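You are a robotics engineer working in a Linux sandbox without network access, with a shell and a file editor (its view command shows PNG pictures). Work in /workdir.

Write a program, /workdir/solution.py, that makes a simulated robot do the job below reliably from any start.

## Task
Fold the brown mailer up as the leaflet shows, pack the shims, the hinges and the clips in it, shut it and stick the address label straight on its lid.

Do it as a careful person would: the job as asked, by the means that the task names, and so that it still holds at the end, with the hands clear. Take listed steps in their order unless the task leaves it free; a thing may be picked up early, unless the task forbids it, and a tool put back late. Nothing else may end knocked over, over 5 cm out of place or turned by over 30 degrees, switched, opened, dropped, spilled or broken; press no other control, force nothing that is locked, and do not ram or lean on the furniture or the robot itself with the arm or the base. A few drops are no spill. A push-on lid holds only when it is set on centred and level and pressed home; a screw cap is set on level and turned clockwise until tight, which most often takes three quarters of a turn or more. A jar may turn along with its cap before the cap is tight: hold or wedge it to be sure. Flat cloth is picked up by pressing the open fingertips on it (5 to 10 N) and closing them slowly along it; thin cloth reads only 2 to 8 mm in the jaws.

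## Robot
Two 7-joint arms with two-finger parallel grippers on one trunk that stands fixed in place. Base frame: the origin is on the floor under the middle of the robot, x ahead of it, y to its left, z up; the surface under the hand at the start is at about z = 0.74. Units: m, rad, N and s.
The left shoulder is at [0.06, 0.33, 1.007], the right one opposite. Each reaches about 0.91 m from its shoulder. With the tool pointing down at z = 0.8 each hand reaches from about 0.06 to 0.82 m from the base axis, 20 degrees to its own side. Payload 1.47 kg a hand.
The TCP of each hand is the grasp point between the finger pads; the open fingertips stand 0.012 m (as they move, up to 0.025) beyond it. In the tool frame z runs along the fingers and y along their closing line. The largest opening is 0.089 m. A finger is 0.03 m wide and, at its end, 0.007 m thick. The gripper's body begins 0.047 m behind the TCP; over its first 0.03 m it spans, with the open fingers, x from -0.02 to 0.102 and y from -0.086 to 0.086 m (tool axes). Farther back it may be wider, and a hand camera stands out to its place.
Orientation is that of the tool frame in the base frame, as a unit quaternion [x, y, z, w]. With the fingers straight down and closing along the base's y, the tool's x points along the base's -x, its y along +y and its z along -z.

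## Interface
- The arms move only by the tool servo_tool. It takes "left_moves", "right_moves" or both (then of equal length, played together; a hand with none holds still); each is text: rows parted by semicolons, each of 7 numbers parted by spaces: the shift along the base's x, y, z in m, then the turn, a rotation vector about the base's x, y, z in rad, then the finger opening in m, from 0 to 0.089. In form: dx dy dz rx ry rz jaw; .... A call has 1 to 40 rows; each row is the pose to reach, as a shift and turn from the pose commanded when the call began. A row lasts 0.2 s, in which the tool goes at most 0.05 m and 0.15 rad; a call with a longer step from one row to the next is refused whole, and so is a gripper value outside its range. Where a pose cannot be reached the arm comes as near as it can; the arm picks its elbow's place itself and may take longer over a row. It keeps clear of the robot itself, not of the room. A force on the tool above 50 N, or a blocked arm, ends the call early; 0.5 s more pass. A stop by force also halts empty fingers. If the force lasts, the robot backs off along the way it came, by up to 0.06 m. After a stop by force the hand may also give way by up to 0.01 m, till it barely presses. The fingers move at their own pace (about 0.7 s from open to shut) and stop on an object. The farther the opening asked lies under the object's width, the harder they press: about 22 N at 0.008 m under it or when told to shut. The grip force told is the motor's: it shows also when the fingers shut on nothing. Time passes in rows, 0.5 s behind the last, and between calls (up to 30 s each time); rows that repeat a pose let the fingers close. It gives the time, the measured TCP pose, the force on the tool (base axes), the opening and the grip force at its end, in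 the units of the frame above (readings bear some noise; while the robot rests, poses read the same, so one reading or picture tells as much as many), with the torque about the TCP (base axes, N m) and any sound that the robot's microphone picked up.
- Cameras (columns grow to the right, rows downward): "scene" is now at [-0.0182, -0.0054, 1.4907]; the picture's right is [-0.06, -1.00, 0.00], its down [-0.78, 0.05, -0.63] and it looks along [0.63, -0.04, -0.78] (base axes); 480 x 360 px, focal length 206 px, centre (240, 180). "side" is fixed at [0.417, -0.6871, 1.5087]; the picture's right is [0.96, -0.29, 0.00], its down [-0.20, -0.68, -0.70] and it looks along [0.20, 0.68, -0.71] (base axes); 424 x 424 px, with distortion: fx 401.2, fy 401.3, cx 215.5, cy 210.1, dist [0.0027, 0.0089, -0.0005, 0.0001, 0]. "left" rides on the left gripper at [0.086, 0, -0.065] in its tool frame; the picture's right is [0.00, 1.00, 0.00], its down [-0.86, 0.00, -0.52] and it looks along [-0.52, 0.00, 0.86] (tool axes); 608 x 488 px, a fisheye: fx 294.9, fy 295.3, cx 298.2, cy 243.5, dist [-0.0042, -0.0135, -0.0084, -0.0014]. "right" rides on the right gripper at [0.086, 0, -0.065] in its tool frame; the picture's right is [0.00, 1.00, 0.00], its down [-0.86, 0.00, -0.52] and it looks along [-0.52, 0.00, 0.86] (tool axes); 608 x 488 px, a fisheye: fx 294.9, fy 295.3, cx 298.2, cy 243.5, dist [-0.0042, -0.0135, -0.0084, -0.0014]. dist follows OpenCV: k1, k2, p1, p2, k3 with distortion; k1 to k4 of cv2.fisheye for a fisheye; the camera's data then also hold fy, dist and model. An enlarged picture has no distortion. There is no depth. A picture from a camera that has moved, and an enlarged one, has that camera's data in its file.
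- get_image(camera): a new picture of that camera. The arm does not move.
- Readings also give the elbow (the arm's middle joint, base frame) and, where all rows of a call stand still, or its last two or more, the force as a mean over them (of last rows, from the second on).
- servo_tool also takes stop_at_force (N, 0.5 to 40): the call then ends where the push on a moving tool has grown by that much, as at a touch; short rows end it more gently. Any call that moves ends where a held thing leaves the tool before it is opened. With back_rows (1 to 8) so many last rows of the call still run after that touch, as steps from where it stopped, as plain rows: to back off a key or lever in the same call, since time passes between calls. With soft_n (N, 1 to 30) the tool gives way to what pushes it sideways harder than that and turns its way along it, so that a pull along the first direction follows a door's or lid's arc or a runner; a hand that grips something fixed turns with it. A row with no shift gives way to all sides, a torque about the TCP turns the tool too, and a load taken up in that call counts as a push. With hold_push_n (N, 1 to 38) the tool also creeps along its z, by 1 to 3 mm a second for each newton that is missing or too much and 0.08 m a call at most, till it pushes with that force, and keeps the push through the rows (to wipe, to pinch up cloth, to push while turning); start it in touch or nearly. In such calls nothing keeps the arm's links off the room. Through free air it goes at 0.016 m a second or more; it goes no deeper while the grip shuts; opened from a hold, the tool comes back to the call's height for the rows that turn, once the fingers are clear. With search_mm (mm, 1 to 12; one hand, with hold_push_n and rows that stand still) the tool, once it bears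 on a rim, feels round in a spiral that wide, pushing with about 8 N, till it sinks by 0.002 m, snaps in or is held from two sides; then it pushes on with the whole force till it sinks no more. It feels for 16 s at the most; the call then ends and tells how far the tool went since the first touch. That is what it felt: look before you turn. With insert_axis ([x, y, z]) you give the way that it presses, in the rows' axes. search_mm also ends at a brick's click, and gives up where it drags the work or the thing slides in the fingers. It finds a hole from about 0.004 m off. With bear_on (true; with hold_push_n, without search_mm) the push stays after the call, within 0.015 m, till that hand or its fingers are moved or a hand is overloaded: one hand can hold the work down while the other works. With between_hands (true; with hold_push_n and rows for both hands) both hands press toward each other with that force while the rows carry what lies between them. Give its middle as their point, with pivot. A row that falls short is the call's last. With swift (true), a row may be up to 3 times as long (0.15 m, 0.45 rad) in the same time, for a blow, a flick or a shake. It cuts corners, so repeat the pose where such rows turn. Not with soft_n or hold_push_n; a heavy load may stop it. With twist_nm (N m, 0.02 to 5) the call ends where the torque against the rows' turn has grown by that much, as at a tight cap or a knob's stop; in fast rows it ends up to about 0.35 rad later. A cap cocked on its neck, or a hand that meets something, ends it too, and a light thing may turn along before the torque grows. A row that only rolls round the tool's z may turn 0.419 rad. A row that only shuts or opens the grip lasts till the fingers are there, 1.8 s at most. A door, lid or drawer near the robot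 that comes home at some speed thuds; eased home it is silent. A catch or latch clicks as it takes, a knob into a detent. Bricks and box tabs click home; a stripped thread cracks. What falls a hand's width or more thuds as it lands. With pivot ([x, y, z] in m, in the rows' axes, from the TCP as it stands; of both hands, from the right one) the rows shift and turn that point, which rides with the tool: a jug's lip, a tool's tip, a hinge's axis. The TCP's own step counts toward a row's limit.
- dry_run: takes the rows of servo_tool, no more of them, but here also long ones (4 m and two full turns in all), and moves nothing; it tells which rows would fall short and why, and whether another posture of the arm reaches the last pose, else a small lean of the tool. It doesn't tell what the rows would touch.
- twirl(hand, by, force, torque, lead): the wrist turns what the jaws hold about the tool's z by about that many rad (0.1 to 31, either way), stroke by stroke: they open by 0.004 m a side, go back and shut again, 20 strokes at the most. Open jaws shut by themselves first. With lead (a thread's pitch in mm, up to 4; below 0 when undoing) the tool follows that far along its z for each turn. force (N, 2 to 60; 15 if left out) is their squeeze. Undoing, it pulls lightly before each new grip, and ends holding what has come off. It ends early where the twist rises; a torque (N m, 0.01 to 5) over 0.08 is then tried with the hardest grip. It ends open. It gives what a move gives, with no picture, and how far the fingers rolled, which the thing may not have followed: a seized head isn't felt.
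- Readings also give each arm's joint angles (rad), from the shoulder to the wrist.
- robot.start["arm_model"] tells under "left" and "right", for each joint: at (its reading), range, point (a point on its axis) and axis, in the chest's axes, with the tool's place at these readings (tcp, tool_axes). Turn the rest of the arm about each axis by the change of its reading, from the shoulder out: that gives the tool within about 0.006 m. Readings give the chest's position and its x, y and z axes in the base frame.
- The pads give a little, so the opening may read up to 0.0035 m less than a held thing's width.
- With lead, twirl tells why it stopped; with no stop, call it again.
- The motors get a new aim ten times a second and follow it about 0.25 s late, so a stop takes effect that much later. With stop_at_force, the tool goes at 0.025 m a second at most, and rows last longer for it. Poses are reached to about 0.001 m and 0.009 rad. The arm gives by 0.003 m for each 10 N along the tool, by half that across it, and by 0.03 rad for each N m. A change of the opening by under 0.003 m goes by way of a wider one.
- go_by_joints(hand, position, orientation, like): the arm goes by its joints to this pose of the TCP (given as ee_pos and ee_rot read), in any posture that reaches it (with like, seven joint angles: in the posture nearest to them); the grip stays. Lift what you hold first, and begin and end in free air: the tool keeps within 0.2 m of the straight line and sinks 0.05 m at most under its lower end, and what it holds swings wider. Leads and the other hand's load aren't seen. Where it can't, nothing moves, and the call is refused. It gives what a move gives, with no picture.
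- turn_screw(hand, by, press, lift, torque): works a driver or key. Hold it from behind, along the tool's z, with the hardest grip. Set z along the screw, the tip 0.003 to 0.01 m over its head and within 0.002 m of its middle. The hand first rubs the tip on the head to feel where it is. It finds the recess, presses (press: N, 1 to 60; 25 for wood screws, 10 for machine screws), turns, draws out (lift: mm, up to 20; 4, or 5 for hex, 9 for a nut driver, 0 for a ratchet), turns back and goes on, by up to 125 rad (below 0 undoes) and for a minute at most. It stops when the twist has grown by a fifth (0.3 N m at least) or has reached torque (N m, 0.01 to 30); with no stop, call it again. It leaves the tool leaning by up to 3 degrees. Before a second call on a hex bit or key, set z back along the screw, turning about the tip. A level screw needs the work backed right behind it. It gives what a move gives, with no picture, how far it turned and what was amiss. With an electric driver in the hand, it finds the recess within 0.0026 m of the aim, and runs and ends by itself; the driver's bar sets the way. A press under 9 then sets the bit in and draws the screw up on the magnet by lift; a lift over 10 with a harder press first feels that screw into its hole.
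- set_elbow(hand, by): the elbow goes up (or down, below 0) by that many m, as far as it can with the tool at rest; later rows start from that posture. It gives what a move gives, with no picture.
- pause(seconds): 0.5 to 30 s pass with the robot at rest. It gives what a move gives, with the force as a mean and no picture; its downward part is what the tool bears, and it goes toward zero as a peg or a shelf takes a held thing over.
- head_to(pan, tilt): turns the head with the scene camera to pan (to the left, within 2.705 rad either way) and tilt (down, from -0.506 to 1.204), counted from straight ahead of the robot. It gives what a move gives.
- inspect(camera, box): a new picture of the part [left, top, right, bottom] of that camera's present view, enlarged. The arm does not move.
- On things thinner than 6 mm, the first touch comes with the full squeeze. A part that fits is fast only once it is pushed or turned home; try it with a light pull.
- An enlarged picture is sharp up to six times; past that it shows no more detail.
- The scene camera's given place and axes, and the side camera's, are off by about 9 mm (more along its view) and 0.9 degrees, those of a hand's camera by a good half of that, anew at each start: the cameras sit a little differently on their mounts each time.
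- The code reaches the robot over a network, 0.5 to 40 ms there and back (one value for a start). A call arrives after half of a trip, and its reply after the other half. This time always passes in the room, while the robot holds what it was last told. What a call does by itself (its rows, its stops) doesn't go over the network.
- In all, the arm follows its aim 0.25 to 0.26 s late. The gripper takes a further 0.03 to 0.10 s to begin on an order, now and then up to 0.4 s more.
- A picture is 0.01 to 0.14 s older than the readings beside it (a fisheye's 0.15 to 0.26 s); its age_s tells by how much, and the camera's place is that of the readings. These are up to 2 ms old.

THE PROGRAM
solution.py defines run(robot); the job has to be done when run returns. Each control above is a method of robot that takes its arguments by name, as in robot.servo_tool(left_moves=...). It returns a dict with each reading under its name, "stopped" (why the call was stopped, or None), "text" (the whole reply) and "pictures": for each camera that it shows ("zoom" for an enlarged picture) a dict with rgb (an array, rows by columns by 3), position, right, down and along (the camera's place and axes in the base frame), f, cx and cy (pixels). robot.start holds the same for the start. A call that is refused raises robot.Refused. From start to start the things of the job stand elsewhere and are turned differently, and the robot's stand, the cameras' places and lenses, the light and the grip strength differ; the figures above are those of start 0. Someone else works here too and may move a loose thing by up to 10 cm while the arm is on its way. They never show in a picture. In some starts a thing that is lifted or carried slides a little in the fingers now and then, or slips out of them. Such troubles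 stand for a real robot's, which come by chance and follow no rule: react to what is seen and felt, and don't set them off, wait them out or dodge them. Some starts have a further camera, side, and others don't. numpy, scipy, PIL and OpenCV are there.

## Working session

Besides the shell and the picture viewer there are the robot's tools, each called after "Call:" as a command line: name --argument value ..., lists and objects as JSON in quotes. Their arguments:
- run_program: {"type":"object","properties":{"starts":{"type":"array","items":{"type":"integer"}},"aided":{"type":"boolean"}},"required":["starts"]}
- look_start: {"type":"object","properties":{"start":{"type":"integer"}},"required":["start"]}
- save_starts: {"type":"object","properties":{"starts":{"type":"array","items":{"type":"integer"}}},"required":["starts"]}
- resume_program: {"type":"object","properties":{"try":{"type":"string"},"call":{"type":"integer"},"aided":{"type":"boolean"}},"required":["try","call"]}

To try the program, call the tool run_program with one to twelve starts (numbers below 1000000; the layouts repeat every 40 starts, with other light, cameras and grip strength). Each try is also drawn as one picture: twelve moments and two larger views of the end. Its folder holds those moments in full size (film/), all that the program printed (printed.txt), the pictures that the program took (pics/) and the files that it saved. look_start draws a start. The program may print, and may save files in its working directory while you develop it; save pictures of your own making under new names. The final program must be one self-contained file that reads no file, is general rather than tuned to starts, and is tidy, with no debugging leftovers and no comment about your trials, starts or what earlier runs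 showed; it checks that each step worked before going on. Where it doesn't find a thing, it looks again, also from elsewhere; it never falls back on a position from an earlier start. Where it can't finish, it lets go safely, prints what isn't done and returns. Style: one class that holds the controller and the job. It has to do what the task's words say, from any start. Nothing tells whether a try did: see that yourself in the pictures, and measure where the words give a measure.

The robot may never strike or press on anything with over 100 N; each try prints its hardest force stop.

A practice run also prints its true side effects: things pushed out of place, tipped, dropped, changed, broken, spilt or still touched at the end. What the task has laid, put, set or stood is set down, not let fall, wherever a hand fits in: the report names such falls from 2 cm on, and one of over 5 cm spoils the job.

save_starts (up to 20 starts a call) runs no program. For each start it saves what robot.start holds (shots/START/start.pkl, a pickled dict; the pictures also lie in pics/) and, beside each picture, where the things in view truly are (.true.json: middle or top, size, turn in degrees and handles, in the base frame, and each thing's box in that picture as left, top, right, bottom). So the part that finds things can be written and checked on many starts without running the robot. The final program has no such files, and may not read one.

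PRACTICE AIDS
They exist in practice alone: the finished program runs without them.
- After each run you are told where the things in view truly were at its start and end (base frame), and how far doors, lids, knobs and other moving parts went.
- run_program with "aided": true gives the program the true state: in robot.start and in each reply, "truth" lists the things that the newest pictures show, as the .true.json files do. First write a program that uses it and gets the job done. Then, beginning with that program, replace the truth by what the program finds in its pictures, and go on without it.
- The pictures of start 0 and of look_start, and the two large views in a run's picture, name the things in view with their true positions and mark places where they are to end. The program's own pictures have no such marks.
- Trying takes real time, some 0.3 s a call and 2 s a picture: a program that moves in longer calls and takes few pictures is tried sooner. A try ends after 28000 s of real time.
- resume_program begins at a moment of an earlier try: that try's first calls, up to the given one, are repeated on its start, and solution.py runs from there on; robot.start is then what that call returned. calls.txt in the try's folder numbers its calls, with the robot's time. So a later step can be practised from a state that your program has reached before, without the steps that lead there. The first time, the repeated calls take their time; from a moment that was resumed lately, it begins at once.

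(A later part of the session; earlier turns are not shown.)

```bash
cd /workdir && ls -la --time-style=full-iso runs/081_start*/log.txt runs/080_start*/log.txt runs/081_start22/ | cut -c30-120; grep -E "^(hard|pinch [0-9])" runs/081_start{22,16,0,5,31}/log.txt | sed -e 's/J\[[^]]*\]//' | cut -c10-130 | grep -v " -90 "; grep -E "^(ear t|stood)" runs/081_start{22,16}/log.txt | sed -e 's/J\[[^]]*\]//' | cut -c10-150
```

```text
4 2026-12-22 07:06:10.246146497 +0000 runs/080_start0/log.txt
1 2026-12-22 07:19:24.890968844 +0000 runs/080_start12/log.txt
7 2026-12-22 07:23:16.779649555 +0000 runs/080_start16/log.txt
8 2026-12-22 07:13:59.124495358 +0000 runs/080_start31/log.txt
1 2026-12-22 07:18:35.881725546 +0000 runs/080_start37/log.txt
2 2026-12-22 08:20:47.066980397 +0000 runs/081_start0/log.txt
4 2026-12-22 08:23:33.955919148 +0000 runs/081_start16/log.txt
0 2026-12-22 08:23:29.708151962 +0000 runs/081_start22/log.txt
1 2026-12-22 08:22:36.613147422 +0000 runs/081_start31/log.txt
4 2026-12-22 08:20:23.459665887 +0000 runs/081_start5/log.txt



  4096 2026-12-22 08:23:53.084150743 +0000 .
  4096 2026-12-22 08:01:31.236220726 +0000 ..
  8589 1970-01-01 00:00:00.000000000 +0000 calls.txt
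  4096 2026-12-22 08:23:52.884150753 +0000 film
215244 1970-01-01 00:00:00.000000000 +0000 film.png
703432 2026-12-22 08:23:29.748151960 +0000 kept.pkl
 14870 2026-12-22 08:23:29.708151962 +0000 log.txt
  4096 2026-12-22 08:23:26.024972750 +0000 pics
     0 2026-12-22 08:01:09.318085144 +0000 printed.txt
 67518 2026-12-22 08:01:07.966858268 +0000 solution.py
start22/log.txt:hard t259 l -63.2 -7.1 30.8 -180 -0 1 F[6,-12,28]  b(1,15 y-2 t0) RFE=-8 F=142 RBE=-9 B=65 LBE=87
start22/log.txt:pinch 3.2 t346 l 96.0 0.4 19.1 -180 0 6 F[0,0,0]  b(-1,0 y0 t0) B=79 F=71
start16/log.txt:hard t291 l -64.7 -8.3 35.0 -180 -0 1 F[6,-12,29]  b(1,3 y-0 t0) RFE=-11 F=144 RBE=-11 B=65 LBE=86
start16/log.txt:hard t292 l -64.7 -6.5 32.9 -180 -0 2 F[4,-8,32]  b(1,3 y-0 t0) RFE=-20 F=147 RBE=-11 B=65 LBE=86
start16/log.txt:hard t293 l -64.9 -5.2 30.9 -180 -1 2 F[4,-5,30]  b(1,3 y-0 t0) RFE=-26 F=149 RBE=-11 B=65 LBE=86
start16/log.txt:pinch 3.1 t381 l 95.5 1.6 18.3 -180 0 6 F[-1,-1,0]  b(0,1 y-0 t0) B=79 F=72
start0/log.txt:hard t220 l -66.3 -5.3 36.2 -180 -0 1 F[5,-11,30]  b(0,3 y-1 t0) RFE=-12 F=145 RBE=-10 B=62 LBE=86
start0/log.txt:hard t221 l -66.1 -4.0 34.4 -180 -1 2 F[4,-7,31]  b(0,3 y-1 t0) RFE=-21 F=147 RBE=-10 B=62 LBE=86
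start0/log.txt:hard t222 l -66.3 -2.7 32.3 -180 -1 2 F[3,-6,34]  b(0,3 y-1 t0) RFE=-28 F=150 RBE=-10 B=62 LBE=86
start0/log.txt:hard t222 l -66.3 -1.6 30.5 -180 -1 2 F[3,-1,31]  b(0,3 y-1 t0) RFE=-34 F=152 RBE=-10 B=62 LBE=86
start0/log.txt:pinch 3.3 t303 l 94.8 0.7 20.6 -180 0 6 F[0,0,0]  b(-0,1 y-0 t0) F=79 B=79
start5/log.txt:hard t196 l -65.6 -4.1 35.9 -180 -1 2 F[6,-9,31]  b(1,2 y-1 t0) RFE=-15 F=146 RBE=-6 B=60 LBE=86
start5/log.txt:hard t197 l -65.4 -3.1 34.1 -180 -1 2 F[4,-8,33]  b(1,2 y-1 t0) RFE=-23 F=148 RBE=-6 B=60 LBE=86
start5/log.txt:hard t197 l -65.6 -1.6 31.6 -180 -1 3 F[3,-4,33]  b(1,2 y-1 t0) RFE=-30 F=151 RBE=-6 B=60 LBE=86
start5/log.txt:hard t198 l -65.5 -0.9 30.1 -180 -1 3 F[1,-2,31]  b(1,2 y-1 t0) RFE=-37 F=153 RBE=-6 B=60 LBE=86
start5/log.txt:pinch 3.1 t273 l 96.0 0.9 19.7 -180 0 6 F[0,0,0]  b(0,0 y0 t0) F=80 B=76
start31/log.txt:hard t256 l -64.6 -5.3 33.6 -180 -1 1 F[6,-12,33]  b(0,7 y-2 t0) RFE=-12 F=145 RBE=-7 B=59 LBE=82
start31/log.txt:hard t257 l -64.3 -4.0 31.6 -180 -1 2 F[4,-10,33]  b(0,7 y-2 t0) RFE=-21 F=148 RBE=-7 B=59 LBE=82
start31/log.txt:hard t258 l -64.7 -2.9 29.8 -180 -1 2 F[1,-4,30]  b(0,7 y-2 t0) RFE=-28 F=150 RBE=-7 B=59 LBE=82
start31/log.txt:pinch 3.0 t336 l 94.1 0.4 19.6 -180 0 6 F[-1,0,-1]  b(1,1 y-1 t0) F=77 B=76
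start22/log.txt:ear t246 l 41.4 39.3 13.0 -90 -0 23 F[0,0,0]  b(-1,0 y1 t0) LBE=165 B=71 RBE=-10
start22/log.txt:ear t270 l 43.4 -27.3 12.9 -180 -18 -5 F[0,1,1]  b(-0,7 y-1 t0) LFE=171 F=70 LBE=87 B=66 RBE=-9
start22/log.txt:ear t278 l 46.3 -30.9 9.4 -180 -18 -5 F[0,0,0]  b(-1,1 y-0 t0) LFE=168 F=67 LBE=87 B=66 RBE=-9
start22/log.txt:ear t313 r 41.6 38.7 10.8 -90 -0 23 F[0,-2,1]  b(-1,-1 y-0 t0) RBE=165 B=72 F=66
start22/log.txt:stood t321 r 132.7 57.9 134.0 -90 -66 0 F[0,0,0]  b(-1,0 y0 t0) Rliwi=6 LBE=87 RBE=87
start22/log.txt:stood rest t324  b(-1,0 y0 t0) LBE=87 RBE=87
start22/log.txt:ear t331 r 44.9 -28.4 9.0 -180 -18 -5 F[0,0,0]  b(-2,4 y1 t0) RFE=171 F=71 RBE=87 B=79 LBE=87
start16/log.txt:ear t277 l 36.8 36.7 9.6 -90 -0 23 F[-1,-1,0]  b(1,-1 y-0 t0) LBE=164 B=70 RBE=-11
start16/log.txt:ear t304 l 42.3 -29.1 11.8 -180 -18 -5 F[-1,1,0]  b(2,5 y-1 t0) LFE=172 F=76 LBE=86 B=65 RFE=-11 RBE=-11
start16/log.txt:ear t338 r 39.6 38.3 9.7 -90 0 23 F[-1,-1,-1]  b(-0,0 y0 t0) RBE=163 B=68 F=76 RFE=-11
start16/log.txt:stood t347 r 131.3 58.0 135.6 -90 -66 0 F[0,2,0]  b(-1,0 y-0 t0) Rliwi=5 LBE=86 RBE=82
start16/log.txt:stood rest t350  b(-1,0 y-0 t0) LBE=86 RBE=82
start16/log.txt:ear t357 r 45.3 -28.6 11.2 -180 -18 -4 F[2,1,1]  b(-2,5 y1 t0) RFE=172 F=72 RBE=82 B=80 LBE=86
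start16/log.txt:ear t366 r 46.3 -31.3 8.2 -180 -18 -5 F[0,1,0]  b(-0,-0 y-0 t0) RFE=168 F=72 RBE=82 B=80 LBE=86
```

```bash
cd /workdir && wc -l ctl.py see.py move.py fold.py rest.py dev.py e4.py && cat ctl.py
```

```text
  293 ctl.py
  217 see.py
  121 move.py
  226 fold.py
  322 rest.py
  106 dev.py
    5 e4.py
 1290 total
import itertools
import re

import cv2
import numpy as np
from scipy.optimize import least_squares
from scipy.spatial.transform import Rotation as Rot

L, R = -1, 1
NAME = {L: 'left', R: 'right'}
TABLE = 740.0
SHOULDER = {L: np.array([60, 330]), R: np.array([60, -330])}
REACH = 715
KEYS = ('u', 'v', 'z', 'a', 'lu', 'lv', 'w', 'ox', 'oy')
D = dict

# Outline of the flat blank, anticlockwise: u runs along the box, v toward its lid, from the middle of its floor.
HALF = [(0, -117), (7.5, -120), (10.5, -127.3), (94.8, -127.3), (94.8, -125.3), (121, -123.8), (146, -109.5), (146, -56.8), (170.2, -56.8),
        (177, -52.6), (247.1, -50), (247.1, -39), (249.4, -37), (249.4, -21), (247.1, -19), (247.1, 19), (249.4, 21), (249.4, 37),
        (247.1, 39), (247.1, 50), (177, 52.6), (170.2, 56.8), (146, 56.8), (146, 109.5), (121, 123.8), (94.8, 125.3), (96, 131.5),
        (106.5, 135), (117, 141), (135, 157), (149.7, 176), (149.7, 206.5), (87, 229), (82.3, 235.2), (82.3, 279), (79.7, 290),
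        (71.7, 298.3), (60.5, 301)]
BLANK = np.array(HALF + [(-u, v) for u, v in HALF[::-1]])
OUTLINE = D(blank=BLANK, strips=BLANK[abs(BLANK[:, 1]) < 57])
# The room that the hands need round the blank while they fold it.
ZONE = np.array([(-280, -150), (280, -150), (325, -60), (325, 60), (280, 150), (170, 235), (95, 315), (-95, 315), (-215, 290),
                 (-215, 215), (-280, 150), (-325, 60), (-325, -60)])
NOTCH = np.array([154, 72.3])
PACKETS = ('shims', 'hinges', 'clips')
# Length, width, and the heights of foot and top over the table.
SIZE = D(blank=(0, 0, 0, 3), strips=(0, 0, 0, 3), tray=(199.6, 114, 0, 75), box=(199.6, 114, 0, 75), label=(90, 70, 75, 75.5),
         clips=(95, 52, 0, 16), hinges=(100, 50, 0, 16), shims=(110, 54, 0, 16))
# The parts of the half-folded mailer's outline that stand out against the table.
PART = D(strips=lambda u, v: abs(u) > 150, tray=lambda u, v: v < 30)
# log(red / green) and log(blue / green), counted from the grey of the table.
HUE = D(card=(0.19, -0.29), clips=(-0.25, 0.27), hinges=(0.45, -0.1), shims=(-0.25, -0.22))
CELL = 4
GRID = np.stack(np.meshgrid(np.arange(160, 1160, CELL), np.arange(-1000, 1000, CELL), indexing='ij'), -1).astype(float)


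def sind(a):
    return np.sin(np.radians(a))


def cosd(a):
    return np.cos(np.radians(a))


def turned(x=0, y=0, z=0):
    """Rotation matrix of a rotation vector in degrees."""
    return Rot.from_rotvec(np.radians([x, y, z])).as_matrix()


def between(a, b):
    """Rotation vector (rad) that takes orientation a to b."""
    return Rot.from_matrix(b @ a.T).as_rotvec()


def wrap(a, low=-180, span=360):
    return (a - low) % span + low


def steps(a, b, size):
    return np.linspace(a, b, int(np.ceil(abs(b - a) / size)) + 1)


def tip_length(w):
    """How far the fingertips stand beyond the TCP at opening w."""
    return np.sqrt(55 ** 2 - (w / 2 - 9) ** 2) - 30


def oblong(length, width):
    return np.array([(-1, -1), (1, -1), (1, 1), (-1, 1)]) * (length / 2, width / 2)


def outline(thing):
    return OUTLINE.get(thing, oblong(*SIZE[thing][:2]))


def placed(points, place):
    """Points (u, v) of something that lies at (x, y, yaw), in the base frame."""
    return np.asarray(points) @ turned(z=place[2])[:2, :2].T + place[:2]


def standing(place):
    """Origin and axes of something that stands on the table at (x, y, yaw)."""
    return np.array([place[0], place[1], TABLE]), turned(z=place[2])


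def drawn(polygons, shape=GRID.shape[:2], corner=GRID[0, 0]):
    """The cells of the table's map that these polygons cover."""
    cells = np.zeros(shape, np.uint8)
    for polygon in polygons:
        cv2.fillPoly(cells, [np.int32(np.round((polygon - corner)[:, ::-1] / CELL * 16))], 1, shift=4)
    return cells


def grown(cells, by):
    return cv2.dilate(np.uint8(cells), cv2.getStructuringElement(cv2.MORPH_ELLIPSE, (2 * round(by / CELL) + 1,) * 2))


def clearance(cells):
    """Distance of every cell of the map from the nearest of these cells."""
    return CELL * cv2.distanceTransform(np.uint8(cells == 0), cv2.DIST_L2, 5)


def lookup(cells, points):
    index = np.clip(np.round((points - GRID[0, 0]) / CELL).astype(int), 0, np.array(cells.shape) - 1)
    return cells[index[..., 0], index[..., 1]]


def largest(cells):
    """The convex hull of the largest patch on the map."""
    rims = cv2.findContours(cv2.morphologyEx(np.uint8(cells), cv2.MORPH_OPEN, np.ones((3, 3))), cv2.RETR_EXTERNAL, cv2.CHAIN_APPROX_SIMPLE)[0]
    return cv2.convexHull(max(rims, key=cv2.contourArea))[:, 0, ::-1] * CELL + GRID[0, 0]


def apart(a, b):
    """How far two places differ, in mm; a degree counts as 2 mm."""
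    return np.hypot(np.linalg.norm(a[:2] - b[:2]), 2 * wrap(a[2] - b[2], -90, 180))


def tries(trouble, count=3):
    """Loop a few times; a loop that is not left by then ends the job."""
    yield from range(count)
    raise RuntimeError(trouble)


def sampled(image, pixels, outside=np.nan):
    pixels = np.float32(pixels - 0.5)
    return cv2.remap(image, pixels[..., 0], pixels[..., 1], cv2.INTER_LINEAR, borderValue=(outside,) * 3)


class Job:
    def __init__(self, robot):
        self.robot = robot
        self.last = robot.start
        self.cmd = {h: self.pose(h) for h in NAME}
        self.jaw = {h: float(np.clip(self.width(h), 0, 89)) for h in NAME}
        self.offset = {h: (0, 0) for h in NAME}
        self.pressing = {}
        self.clicks = 0
        self.load = None
        self.todo = ['fold', 'pack', 'shut', 'label']
        self.mount = {camera: np.zeros(6) for camera in ('scene', *NAME.values())}
        self.grey = {}
        self.at = {}
        self.frame((0, 0, -90))

    # ------------------------------------------------------------ controller

    def pose(self, h):
        return (1000 * np.array(self.last[NAME[h] + '_ee_pos']),
                Rot.from_quat(self.last[NAME[h] + '_ee_rot']).as_matrix())

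    def width(self, h):
        return 1000 * self.last[NAME[h] + '_gripper_width']

    def force(self, h):
        """Force on the tool in the hand's own u, v, z."""
        f = self.last.get(NAME[h] + '_mean force', self.last[NAME[h] + '_ft_force'])
        return self.axes.T @ np.array(f) * [h, 1, 1]

    def frame(self, place):
        """Count waypoints from this (x, y, yaw) on the table."""
        self.place = np.array(place, float)
        self.origin, self.axes = standing(place)

    def point(self, u, v, z):
        return self.origin + self.axes @ [u, v, z]

    def tool(self, h, p):
        u, v, z, a, lu, lv, w, ox, oy = p
        rot = self.axes @ turned(lv, -h * lu) @ turned(z=-90 - h * a) @ np.diag([-1., 1, -1])
        return self.point(h * u, v, z) - rot @ [ox, h * oy, tip_length(w)], rot

    def waypoint(self, h, pose, w, offset):
        """The inverse of tool."""
        rot = self.axes.T @ pose[1]
        axis = np.cross([0, 0, -1], rot[:, 2])
        size = np.linalg.norm(axis)
        lean = np.degrees(axis / max(size, 1e-9) * np.arctan2(size, -rot[2, 2]))
        x = turned(*-lean) @ rot[:, 0]
        a = wrap(np.degrees(np.arctan2(h * x[0], x[1])), -205 + h * wrap(self.place[2] + 90))
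        q = self.axes.T @ (pose[0] - self.origin) + rot @ [offset[0], h * offset[1], tip_length(w)]
        return np.array([h * q[0], q[1], q[2], a, -h * lean[1], lean[0], w, *offset])

    def tip(self, h):
        return self.waypoint(h, self.pose(h), self.width(h), self.offset[h])

    def legs(self, h, ways):
        now, out = self.waypoint(h, self.cmd[h], self.jaw[h], self.offset[h]), []
        for way in ways:
            a = now.copy()
            a[7:] = way.get('ox', now[7]), way.get('oy', now[8])
            a[:3] = self.waypoint(h, self.tool(h, now), now[6], a[7:])[:3]
            now = np.array([way.get(k, a[i]) + way.get('d' + k, 0) for i, k in enumerate(KEYS)], float)
            out.append((a, now))
        self.offset[h] = tuple(now[7:])
        return out

    def go(self, moves, speed=45, turn=8, rest=0, **options):
        """Run each hand through its waypoints, at so many mm and degrees a row at most."""
        moves = {h: [m] if isinstance(m, dict) else list(m) for h, m in moves.items()}
        count = max(map(len, moves.values()))
        legs = {h: self.legs(h, m + [{}] * (count - len(m))) for h, m in moves.items()}
        rows, jaw = {h: [] for h in legs}, dict(self.jaw)
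        for k in range(count):
            n = 1
            for h in legs:
                a, b = legs[h][k]
                poses = [self.tool(h, a + (b - a) * t) for t in np.linspace(0, 1, 9)]
                for p, q in zip(poses, poses[1:]):
                    n = max(n, 8 * np.linalg.norm(q[0] - p[0]) / speed,
                            8 * np.degrees(np.linalg.norm(between(p[1], q[1]))) / turn)
            n = int(np.ceil(n - 1e-3))
            for h in legs:
                a, b = legs[h][k]
                for i in range(1, n + 1):
                    p = a + (b - a) * i / n
                    if i == n or min(abs(p[6] - jaw[h]), abs(p[6] - b[6])) >= 3.2:
                        jaw[h] = p[6]
                    rows[h].append((*self.tool(h, p), jaw[h]))
        return self.play({h: r + r[-1:] * rest for h, r in rows.items()}, **options)

    def play(self, rows, **options):
        """Send absolute rows (position, orientation, opening) to the servo.
        False if they end early, at a touch that was asked for or because the load has slipped out."""
        stalls = 0
        while any(rows.values()):
            gap = int(max(max(np.linalg.norm(r[0][0] - self.cmd[h][0]) / 48,
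                              np.linalg.norm(between(self.cmd[h][1], r[0][1])) / 0.146) for h, r in rows.items()))
            for h, r in rows.items():
                p, rot = self.cmd[h]
                turn = np.degrees(between(rot, r[0][1]))
                r[:0] = [(p + (r[0][0] - p) * t, turned(*turn * t) @ rot, r[0][2])
                         for t in np.arange(1, gap + 1) / (gap + 1)]
            n = 0
            while n < 40 and all(n < len(r) and np.linalg.norm(between(self.cmd[h][1], r[n][1])) < 2.9
                                 for h, r in rows.items()):
                n += 1
            text = {NAME[h] + '_moves': '; '.join(
                ' '.join('%.5f' % x for x in [*(p - self.cmd[h][0]) / 1000, *between(self.cmd[h][1], rot), w / 1000])
                for p, rot, w in r[:n]) for h, r in rows.items()}
            self.last = self.robot.servo_tool(**text, **options)
            why, lines = self.last['stopped'] or '', self.last['text'].split('\n')
            short = ''.join(line for line in lines if 'out of reach' in line)
            if why or short:
                row = re.search(r'row (\d+)', why or short)
                n = min(n, int(row.group(1))) if row else n
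            self.heard(why, short)
            self.clicks += sum(line.count('click') for line in lines if line.startswith('heard'))
            for h, r in rows.items():
                free = np.linalg.norm(self.force(h)) < 1.8 and n == len(r)
                self.cmd[h] = self.pose(h) if why or short or free else r[n - 1][:2]
                self.jaw[h] = r[n - 1][2]
            holder = [h for h in self.pressing if h not in rows and NAME[h] + ' hand' in why]
            if self.load and not self.holds(self.load):
                self.load = None
                return False
            if holder:
                self.press_again(holder[0])
            elif why and 'stop_at_force' in options:
                return False
            elif why and 'held thing' not in why:
                raise RuntimeError('a move was cut short: ' + why)
            far = any(float(m) + 0.1 * float(rad) > 0.02 for m, rad in re.findall(r'short by ([\d.]+) m and ([\d.]+) rad', short))
            stalls += bool(why or short) * (1 if why or far else 0.25)
            if stalls > 6:
                raise RuntimeError('the arm does not get where it should')
            rows = {h: r[n - bool(why or far):] for h, r in rows.items()}
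        return True

    def swing(self, h, position, rot, like):
        """Go to a pose by the joints, in the posture nearest to the one given."""
        self.last = self.robot.go_by_joints(hand=NAME[h], position=(np.array(position) / 1000).tolist(),
                                            orientation=Rot.from_matrix(rot).as_quat().tolist(), like=like)
        self.cmd[h] = self.pose(h)

    def aside(self, hands=(L, R), x=300):
        """Raise the hands and take them out of the scene camera's view."""
        for h in hands:
            if np.linalg.norm(self.pose(h)[0] - (x, -540 * h, 1050)) > 20:
                self.rise(h, 230)
                self.swing(h, (x, -540 * h, 1050), np.diag([1., -1, -1]), [-0.6 * h, 0, 0, 1.6, 0, 1.6, -0.6 * h])

    def rise(self, h, z):
        """Lift the hand to at least that height; a far-stretched one comes nearer as it rises."""
        at = self.tip(h)
        if at[2] < z:
            inward = SHOULDER[h] - self.pose(h)[0][:2]
            back = inward @ self.axes[:2, :2] * max(0, 1 - 670 / np.linalg.norm(inward)) * (z > 120)
            self.go({h: [D(z=max(at[2], min(z, 120))), D(z=z, du=h * back[0], dv=back[1])]})
```

```bash
cd /workdir && cat rest.py dev.py e4.py
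```

```text
    # ------------------------------------------------------------ the lid

    def fold_wing(self, h, gap=8):
        """Plough the wing round with the front finger, then squeeze it almost flat onto the lid."""
        at = lambda u, v, w=52: D(u=u, v=v, w=w, oy=-w / 2)
        arc = lambda t: at(88 + 42 * cosd(t), 64 - 42 * sind(t))
        self.go({h: [D(u=230, v=0, z=150), D(at(200, 84), z=137, a=-90, lu=-72, lv=0, ox=0), at(130, 84)]})
        self.note('behind', h)
        self.go({h: [arc(t) for t in steps(0, 75, 15)] + [at(80, 20), at(51, 22)]}, speed=20)
        self.note('ploughed', h)
        self.go({h: [at(51, 24, 33), at(51, 56 - gap, gap)]}, speed=8, rest=1)
        self.note('squeezed w%.1f' % self.width(h), h)
        self.go({h: [at(51, 24, 36), at(60, 18, 46), at(84, 18), at(104, 20)]}, speed=12)
        self.go({h: at(200, 10)})
        self.note('wing')

    def hold_side(self, h):
        """Pinch the top of a side wall, in front of the folded wing."""
        self.go({h: [D(u=200, v=-60, z=140, a=-180, lu=0, lv=25, w=34, ox=0, oy=0), D(u=95, v=-43, z=103), D(v=-22, z=58)]})
        self.go({h: D(w=0)}, rest=1)
        self.note('holding w%.1f' % self.width(h), h)

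    def crease_tuck(self, h):
        """Pinch the tuck flap and swing the lid back under it: the flap takes a set and the lid stays out of the way."""
        def at(lid, tuck, along=34):
            return D(v=54.5 - 107.5 * sind(lid) - along * sind(lid + tuck), lv=lid + tuck,
                     z=73.7 + 107.5 * cosd(lid) + along * cosd(lid + tuck))
        self.go({h: [D(u=200, z=280, a=-90, lu=0, lv=0, w=60, ox=0, oy=0), D(at(0, 0, 95), u=25), at(0, 0)]})
        self.go({h: D(w=0)}, rest=1)
        self.note('tuck w%.1f' % self.width(h), h)
        self.go({h: [at(-85 * t, 120 * t) for t in np.linspace(0, 1, 13)[1:]]}, speed=20, turn=5)
        self.note('bent', h)
        self.go({h: [at(-85 + 35 * t, 120 - 50 * t) for t in np.linspace(0, 1, 7)[1:]]}, speed=20, turn=5)
        self.note('eased', h)
        self.go({h: [D(w=40), at(-50, 70, 100)]})
        self.note('tuck rest')

    def shut(self, h):
        """Push the lid over with one hand, while the other bends the tuck flap in behind the front wall."""
        def on(lid, tuck, along):
            turn = lid + tuck
            return (55.5 - 107.5 * sind(lid) - along * sind(turn) + 1.5 * cosd(turn),
                    73.7 + 107.5 * cosd(lid) + along * cosd(turn) + 1.5 * sind(turn))
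        def push(lid, lever):
            v, z = on(lid, 0, (lever - 107.5) * (lid > 0))
            return D(v=v, z=z + (lever - 107.5) * (lid <= 0))
        guide = lambda *at: D(zip('vz', on(*at)))
        self.go({h: [D(u=230, v=60, z=160, w=0), D(u=170, v=160, z=122, a=0, lu=-15, lv=0, ox=-15, oy=0), D(u=30)],
                 -h: [D(u=200, v=-100, z=200, w=0), D(u=10, v=-100, z=80, a=-90, lu=-15, lv=55, ox=0, oy=4), D(v=-59, z=45)]})
        self.note('behind', h)
        self.go({h: [push(t, 80) for t in steps(-45, 15, 10)]}, speed=15)
        self.note('15', h)
        self.go({h: [push(t, 88) for t in (22, 29, 36)]}, speed=8)
        self.note('wings in', h)
        self.go({-h: [D(v=-115, z=85), D(v=-130, z=160)]})
        self.go({h: [push(t, 92) for t in (42, 48, 54)]}, speed=10)
        self.note('creased', h)
        self.go({h: [push(42, 80), push(33, 55)]}, speed=15)
        self.note('back', h)
        self.go({-h: guide(36, 45, 48)})
        self.go({h: [push(t, 47.5) for t in (36, 40, 43, 46)],
                 -h: [guide(37, 60, 48), guide(40, 80, 46), guide(43, 100, 45), guide(46, 118, 45)]}, speed=10)
        self.note('bent', -h)
        self.go({h: [push(55, 47.5), push(63, 47.5)], -h: [guide(55, 117, 42), guide(63, 113, 34)]}, speed=8)
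        self.note('tuck in', -h)
        self.go({-h: [D(dv=-20, dz=8), D(u=60, v=-130, z=150)]})
        self.note('off', h)
        self.go({h: [push(70, 61), push(78, 76), push(86, 80)]}, speed=10)
        self.note('down', h)
        self.go({h: push(97, 80)}, speed=3)
        self.note('pressed', h)
        self.go({h: [push(86, 80), D(z=190)]}, speed=20)
        self.note('shut')

    # ------------------------------------------------------------ the packets

    def over(self, place):
        """Count waypoints from a packet's place; returns the least lean with which the left hand reaches it."""
        self.frame((*place[:2], wrap(place[2], -135, 180)))
        inward = (SHOULDER[L] - place[:2]) @ self.axes[:2, :2]
        gap = lambda lean: np.linalg.norm(inward - 280 * sind(lean) * (1, -1))
        return min(itertools.product(range(-30, 31, 5), (-7, 0, 7)), key=lambda lean: max(gap(lean) - 700, 0) + 0.1 * np.hypot(*lean))

    def holds(self, name):
        return abs(self.width(L) - SIZE[name][1]) < 6

    def pick(self, name):
        """Take a packet by its long sides, after a last look from just above it. Returns the height of the grip."""
        width = SIZE[name][1]
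        for _ in tries('I cannot pick up the ' + name, 8):
            place = self.at[name]
            lu, lv = self.over(place)
            z = max(7, 2 + 15 * sind(abs(lu)) + 30 * sind(abs(lv)))
            high = 50 if np.hypot(*self.tip(L)[:2]) < 110 else 115
            self.rise(L, high)
            self.go({L: [D(u=0, v=0, z=high, a=-90, lu=lu, lv=lv, w=width + 20, ox=0, oy=0), D(z=50)]})
            if not self.spot(name, 'left', 0.45):
                self.find(name)
            elif apart(place, self.at[name]) < 10:
                self.frame(self.place + (*(self.at[name] - place)[:2], wrap(self.at[name][2] - place[2], -90, 180)))
                if self.go({L: [D(u=0, v=0, z=35, a=-90, lu=lu, lv=lv), D(z=z)]}, stop_at_force=8):
                    self.go({L: D(w=width - 14)}, rest=1)
                    self.note('picked %s w%.1f' % (name, self.width(L)), L)
                    if self.holds(name):
                        self.load = name
                        if self.go({L: D(z=45)}):
                            return z
                self.go({L: [D(w=width + 20), D(z=50)]})

    def set_down(self, name, z, play):
        """Lower the held packet and let go of it."""
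        if self.load:
            self.go({L: [D(z=z + 14), D(z=z + 6), D(z=z)]}, speed=15, rest=1)
        self.note('set', L)
        self.load = None
        self.go({L: [D(w=SIZE[name][1] + play), {}, D(z=120)]})

    def lay_aside(self, name, busy):
        z = self.pick(name)
        place = self.parking(name, busy, [self.place[2]] if z > 7 else (-90, -45, 0, 45))
        self.frame(place)
        self.go({L: D(u=0, v=0, a=-90)})
        self.set_down(name, z, 16)

    def pack(self):
        """Stack the packets along the box. The hand's links meet the walls just before the first one meets the floor."""
        for level, name in enumerate(PACKETS):
            inside = list(itertools.product(range(-80, 81, 4), range(-44, 45, 4), [19 + 16 * level]))
            for _ in tries('the %s do not get into the box' % name, 6):
                z = self.pick(name) + max(4 + 16 * level, 15)
                self.frame(self.at['mailer'])
                self.go({L: [D(u=230, v=-35, a=-90), D(z=105), D(u=25), D(u=0, v=2, z=100), D(z=z + 16)]})
                self.note('in box w%.1f' % self.width(L), L)
                self.set_down(name, z, 5)
                self.go({L: [D(v=-35), D(u=0, a=-90, lu=0, lv=0)]})
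                share = self.shows(self.look('left'), name, inside)
                self.note('packed %.2f' % share, L)
                self.go({L: D(u=230)})
                if share > 0.025:
                    break
                self.find(name)
        self.done('pack')

    # ------------------------------------------------------------ the label

    def label_side(self):
        """From how many degrees right of the label's front the hand has the best reach and room."""
        right = self.table.any(0).argmax() * CELL + GRID[0, 0, 1]
        def cost(side):
            wrist = placed((32 + 265 * sind(side), -25 - 265 * cosd(side)), self.at['label'])
            r = np.linalg.norm(wrist - SHOULDER[R])
            return max(300 - r, 0, r - 620) + 2 * max(right - wrist[1], 0) + 0.3 * abs(side - 60) + 40 * (side < 45)
        return min(range(30, 91, 15), key=cost)

    def take_label(self):
        """Pinch the overhanging corner and roll it up: the label peels from that end. Returns the grip, as a
        function of the shift along the fingers, their lean and the height."""
        for _ in tries('I cannot get hold of the label', 5):
            place = self.at['label']
            self.frame((*place[:2], wrap(place[2], -180, 180)))
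            self.go({R: [D(u=0, v=0, z=170, a=0, lu=0, lv=0, w=89, ox=0, oy=0), D(z=130)]})
            if not self.spot('label', 'right', 0.5):
                self.find('label')
            elif apart(place, self.at['label']) < 10:
                break
        self.frame((*self.at['label'][:2], wrap(self.at['label'][2], -180, 180)))
        side = self.label_side()
        def grip(back, z, lean=75, shift=0):
            return D(u=32 + shift + (back - 2) * sind(side), v=-20 - 12 * sind(side) ** 2 - back * cosd(side), z=z,
                     a=90 - side, lu=-lean * sind(side), lv=lean * cosd(side))
        self.go({R: [D(grip(45, 150), w=30), grip(45, 90)]})
        self.go({R: grip(0, 77.7)}, speed=15)
        self.go({R: D(w=0)}, rest=2)
        self.note('pinch side %d w%.1f' % (side, self.width(R)), R)
        (p, rot), hinge = self.cmd[R], self.point(15, 0, 75.5)
        rolls = [turned(*-t * self.axes[:, 1]) for t in steps(3, 21, 3)]
        self.play({R: [(hinge + roll @ (p - hinge), roll @ rot, 0) for roll in rolls]})
        self.note('rolled', R)
        self.go({R: D(dz=8)}, speed=2)
        self.note('lifted', R)
        self.go({R: grip(0, 140)}, speed=15)
        self.note('up', R)
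        return grip

    def stick_label(self):
        """Lay the label a little right of the lid's middle, tack it with the left hand, then press it on all over."""
        grip = self.take_label()
        self.track('box')
        self.go({R: grip(0, 140, shift=20)})
        self.note('over', R)
        self.go({R: [grip(0, 100, shift=20), grip(0, 92, 70, 20), grip(0, 87, 65, 20)]}, speed=15, turn=3)
        self.note('laid', R)
        self.go({L: [D(u=100, v=10, z=170, a=0, lu=-25, lv=0, w=0, ox=0, oy=0), D(u=10, v=3, z=100)]})
        self.go({L: D(z=70)}, speed=4)
        self.note('tack', L)
        self.go({R: D(w=8)}, rest=2)
        self.go({R: grip(30, 95, 65, 20)}, speed=4)
        self.note('out', R)
        self.go({L: D(z=100), R: grip(90, 160, 65, 20)})
        self.go({L: D(a=-90, lu=0), R: D(u=280, v=-60, z=220, a=0, lu=0, lv=0)})
        for v in (0, 23, -23):
            for u in (-10, 5, 20, 35, 50):
                z = 71.5 + 0.07 * v
                self.go({L: [D(u=-u, v=v, z=z + 8), D(z=z + 3), D(z=z - 5), {}, D(z=z + 8)]}, speed=15)
        self.go({L: D(u=-20, v=0, z=140, w=89)})
        self.at['label'] = goal = np.array([*placed((20, 0), self.place), self.place[2]])
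        seen = self.spot('label', 'left')
        self.note('label %s %s' % (seen, np.round(self.at['label'] - goal, 1)))
        self.go({L: D(u=250, z=220)})
        if not seen or apart(self.at['label'], goal) > 20:
            raise RuntimeError('the label is not straight on the lid')
        self.done('label')

    # ------------------------------------------------------------ the job

    def hold_down(self, h):
        """Hold the blank by the end of this hand's own side."""
        if h in self.pressing:
            self.let_go(h, 100)
            self.track('strips', L, R)
        self.go({h: D(u=230, v=0, z=100, a=90 * h, lu=0, lv=0)})
        self.press(h, u=210, v=0, a=90 * h, lu=-15, w=70)

    def fold_ear(self, h, sweep):
        """Sweep an ear in, and again if the blank gave way instead."""
        for _ in tries('an ear does not fold'):
            sweep(h)
            moved = self.track('strips', h)
            if moved > 12:
                self.hold_down(-h)
            if moved < 6:
                break

    def fold_walls(self):
        """Raise the front and back walls and turn their ears in."""
        self.frame(self.at['mailer'])
        self.crease_first(L)
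        self.hold_down(R)
        self.track('strips', L)
        self.go({L: D(u=150, v=60, z=140, a=-120, lu=-30, lv=0, ox=0, oy=0)})
        self.raise_back(L)
        self.track('strips', L)
        self.fold_ear(L, self.fold_back_ear)
        self.raise_front(L)
        self.track('strips', L)
        self.fold_ear(L, self.fold_front_ear)
        self.let_go(R, 100)
        self.track('strips', L, R)
        self.hold_down(L)
        self.go({R: D(v=0, z=110, a=-90)})
        self.fold_ear(R, self.fold_back_ear)
        self.stand_back_wall(R)
        self.go({R: D(u=210, v=0, z=110, lu=-30)})
        self.fold_ear(R, self.fold_front_ear)
        self.let_go(L, 100)

    def fold_sides(self):
        """Roll each side over its ears until its tabs lock. The inner wall only fits between walls that do not lean inward."""
        self.track('strips', L, R)
        z = self.pinch_ears(L)
        self.go({R: D(u=270, v=0, z=80, a=-120)})
        self.track('strips', R)
        self.raise_side(R)
        self.bear(L, 95.5, 0, 22, z - 8)
        self.note('nearly square', L)
        self.tip_over(R)
        self.roll_in(R)
        self.bear(L, 95.5, 0, 21)
        self.note('square', L)
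        self.latch(R)
        self.unhand(L)
        self.go({L: [D(u=200), D(u=270, a=-120, lv=0)]})
        self.track('strips', L)
        self.raise_side(L)
        self.tip_over(L)
        self.roll_in(L)
        self.latch(L)

    def fold_lid(self):
        self.unhand(R)
        self.fold_wing(R)
        self.unhand(L)
        self.track('tray', L, R)
        self.hold_side(R)
        self.fold_wing(L)
        self.crease_tuck(L)
        self.go({L: D(u=200, v=0, z=250, lv=0)})
        self.unhand(R, 120)
        self.go({R: D(u=300, v=-30, z=200, a=-90, lv=0), L: D(u=270)})
        self.track('tray', L, R)
        self.done('fold')

    def close(self):
        """Shut the lid, and look from the side that it stays down."""
        h = L if self.at['mailer'][1] > 30 else R
        above = list(itertools.product([-85 * h], range(-30, 21, 5), (95, 105)))
        self.go({L: D(u=300, z=200)})
        for _ in tries('the lid does not stay shut'):
            self.track('tray', L, R)
            self.shut(h)
            self.go({h: D(u=170, v=0, z=190, a=90, lu=-15, w=89, ox=0), -h: D(u=270, z=200, lu=0, lv=0, oy=0)})
            share = self.shows(self.look(NAME[h]), 'card', above)
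            self.note('ajar %.2f' % share)
            self.go({h: D(u=270, z=200, a=0, lu=0)})
            if share < 0.25:
                break
        self.track('box', L, R)
        self.done('shut')

    def done(self, step):
        self.todo.remove(step)
        self.note('DONE ' + step)

    def work(self):
        self.settle_in()
        self.arrange()
        self.fold_walls()
        self.fold_sides()
        self.fold_lid()
        self.pack()
        self.close()
        self.stick_label()


class Counted:
    def __init__(s, robot): s.r = robot; s.n = 0; s.start = robot.start; s.Refused = robot.Refused
    def __getattr__(s, k):
        def f(**a):
            s.n += 1
            return getattr(s.r, k)(**a)
        return f


class Dev(Job):
    cams = {}
    def __init__(s, robot):
        Job.__init__(s, Counted(robot)); s.states = {}
    def mark(s, name):
        s.log('## %s call %d' % (name, s.robot.n))
        s.states[name] = dict(n=s.robot.n, clock=s.last['clock'], **{k: __import__('copy').deepcopy(getattr(s, k)) for k in ('at', 'jaw', 'cmd', 'offset', 'pressing', 'todo', 'place')})
    def dump(s):
        import pickle
        view = {k: v for k, v in s.view.items() if k not in ('hue', 'white', 'lit', 'rgb', *SIZE)}
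        pickle.dump(dict(mount=s.mount, grey=s.grey, kept=s.kept, states=s.states, view=view, table=s.table, leaflet=s.leaflet), open('kept.pkl', 'wb'))
    def restore(s, blobs):
        import pickle, zlib, base64
        all = [pickle.loads(zlib.decompress(base64.b64decode(b))) for b in blobs]
        d = min(all, key=lambda d: sum(np.linalg.norm(d['cmd'][h][0] - s.pose(h)[0]) for h in NAME))
        s.robot.n = d.pop('n'); d.pop('clock')
        s.__dict__.update(d); s.frame(s.place); s.view['rgb'] = np.zeros((360, 480, 3))
    def log(s, *a):
        with open('log.txt', 'a') as f: print(*a, file=f)
    def seen(s, thing, place, share):
        n = dict(blank='brown mailer', strips='brown mailer', tray='brown mailer', box='brown mailer', label='address label').get(thing, thing)
        try: t = s.true_place(n); e = '%s err %.1f %.1f %.1f' % (t.round().astype(int).tolist(), *(place - t)[:2], wrap(place[2] - t[2], -90, 180))
        except KeyError: e = str(place.round(1).tolist())
        s.log('   see', thing, '%.2f' % share, e)
    kept = []
    def look(s, *a):
        p = Job.look(s, *a)
        if 'mailer' in s.at:
            s.kept.append(dict({k: v for k, v in p.items() if k not in ('hue', 'white', 'lit')}, truth=s.last.get('truth'), at=dict(s.at), t=s.last['clock']))
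        return p
    def heard(s, why, short):
        snd = [l for l in s.last['text'].split('\n') if l.strip() and not l.startswith(('stop', 'clock','left_','right_','chest','head pan','left joints','right joints','truth'))]
        if snd or why or short: s.log('   !', [x[:60] for x in snd], why[:70], short[60:220])
    stepping = False
    only = ()
    def go(s, moves, **k):
        if s.stepping and len(moves) == 1 and isinstance(list(moves.values())[0], list):
            h = list(moves)[0]
            for w in moves[h]:
                Job.go(s, {h: w}, **k)
                if s.stepping == 2: s.zoom((0,0,50),400)
                Dev.note(s, '  .', h)
        else: return Job.go(s, moves, **k)
    def T(s): return {t['name']: t for t in s.last.get('truth', [])}
    def ang(s):
        out = []
        for n, t in s.T().items():
            if n == 'brown mailer':
                d = s.axes.T @ (1000*np.array(t['centre']) - s.origin)
                out.append('b(%.0f,%.0f y%.0f t%s)' % (*d[:2], wrap(t['yaw'] - s.place[2]), t['tilt']))
            elif 'mailer' in n and abs(t.get('now', 0)) > 2.5 and not (s.only and abs(t['now'] - 90) < 2.5 and 'lid' not in n and 'tuck' not in n):
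                out.append(''.join(w[:2] if w in ('inner', 'outer', 'top', 'wing', 'lid', 'tuck') else w[0].upper() for w in n.split()[2:] if w != 'wall') + '=%.0f' % t['now'])
        t = s.T().get('address label')
        if t and s.todo == ['label']: out = out[:1] + ['label', str(np.round(s.axes.T @ (1000*np.array(t['centre']) - s.origin)).astype(int).tolist()), 'y%.0f t%s' % (wrap(t['yaw'] - s.place[2]), t['tilt'])]
        return ' '.join(out)
    def note(s, t, h=None):
        x = '' if h is None else '%s %s F%s J%s' % (NAME[h][0], ' '.join('%.0f' % v if i > 2 else '%.1f' % v for i, v in enumerate(s.tip(h)[:6])), np.round(s.force(h)).astype(int).tolist(), np.round(s.last[NAME[h] + '_joint angles'][4:], 1).tolist())
        x = x.replace(', ', ',')
        s.log('%s t%.0f' % (t, s.last['clock']), x, s.ang())
    def zoom(s, pt, size, cam='side'):
        if cam not in s.cams: s.cams[cam] = s.robot.start['pictures'].get(cam) or s.robot.get_image(camera=cam)['pictures'][cam]
        d = s.cams[cam]
        q = np.array([d['right'], d['down'], d['along']]) @ (s.point(*pt) / 1000 - np.array(d['position']))
        x, y = d['f']*q[0]/q[2] + d['cx'], d['f']*q[1]/q[2] + d['cy']; w = d['f']*size/2000/q[2]
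        s.last = {**s.last, 'truth': s.robot.inspect(camera=cam, box=np.clip([x-w, y-w, x+w, y+w], 0, list(d['rgb'].shape[1::-1])*2).astype(int).tolist()).get('truth', [])}
    def guarded(s, *steps):
        import traceback
        try:
            for f in steps: f()
        except Exception as e:
            s.log([f'{f.name}:{f.lineno}' for f in traceback.extract_tb(e.__traceback__)], repr(e)[:250]); s.note('FAIL', L); s.note('FAIL', R); print('FAIL', s.todo, str(e)[:100])
        s.dump()
    def true_frame(s):
        T = s.T(); m = T['brown mailer']; c = 1000*np.array(m['centre'][:2]); a = m['yaw']
        K = {'inner wall': 212.5, 'wall top': 173.8, 'outer wall': 134.4}; A = [(0, 0)]; B = [c]
        for h in NAME:
            for k, u in K.items():
                t = T.get('brown mailer %s %s' % (NAME[h], k))
                if t and t['centre'][2] < 0.7435: A.append((h*u, 0)); B.append(1000*np.array(t['centre'][:2]))
        A = np.array(A, float); B = np.array(B)
        if len(A) > 3:
            a0, b0 = A - A.mean(0), B - B.mean(0)
            a = np.degrees(np.arctan2((a0[:, 0]*b0[:, 1] - a0[:, 1]*b0[:, 0]).sum(), (a0*b0).sum()))
            c = B.mean(0) - turned(z=a)[:2, :2] @ A.mean(0)
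        s.frame((*c, a))
    def true_place(s, n):
        t = s.T()[n]; return np.array([1000*t['centre'][0], 1000*t['centre'][1], t['yaw']])


def marked(name):
    def f(s, *a):
        s.mark(name + ''.join(NAME[x][0] if x in (L, R) and x is not True else '' for x in a if isinstance(x, int)))
        return getattr(Job, name)(s, *a)
    setattr(Dev, name, f)
for name in ('fold_walls', 'raise_back', 'fold_back_ear', 'raise_front', 'fold_front_ear', 'fold_sides', 'raise_side', 'fold_lid', 'crease_tuck', 'pack', 'close', 'stick_label'): marked(name)


def run(robot):
    s = Dev(robot); s.only = 1
    s.guarded(s.work)
```

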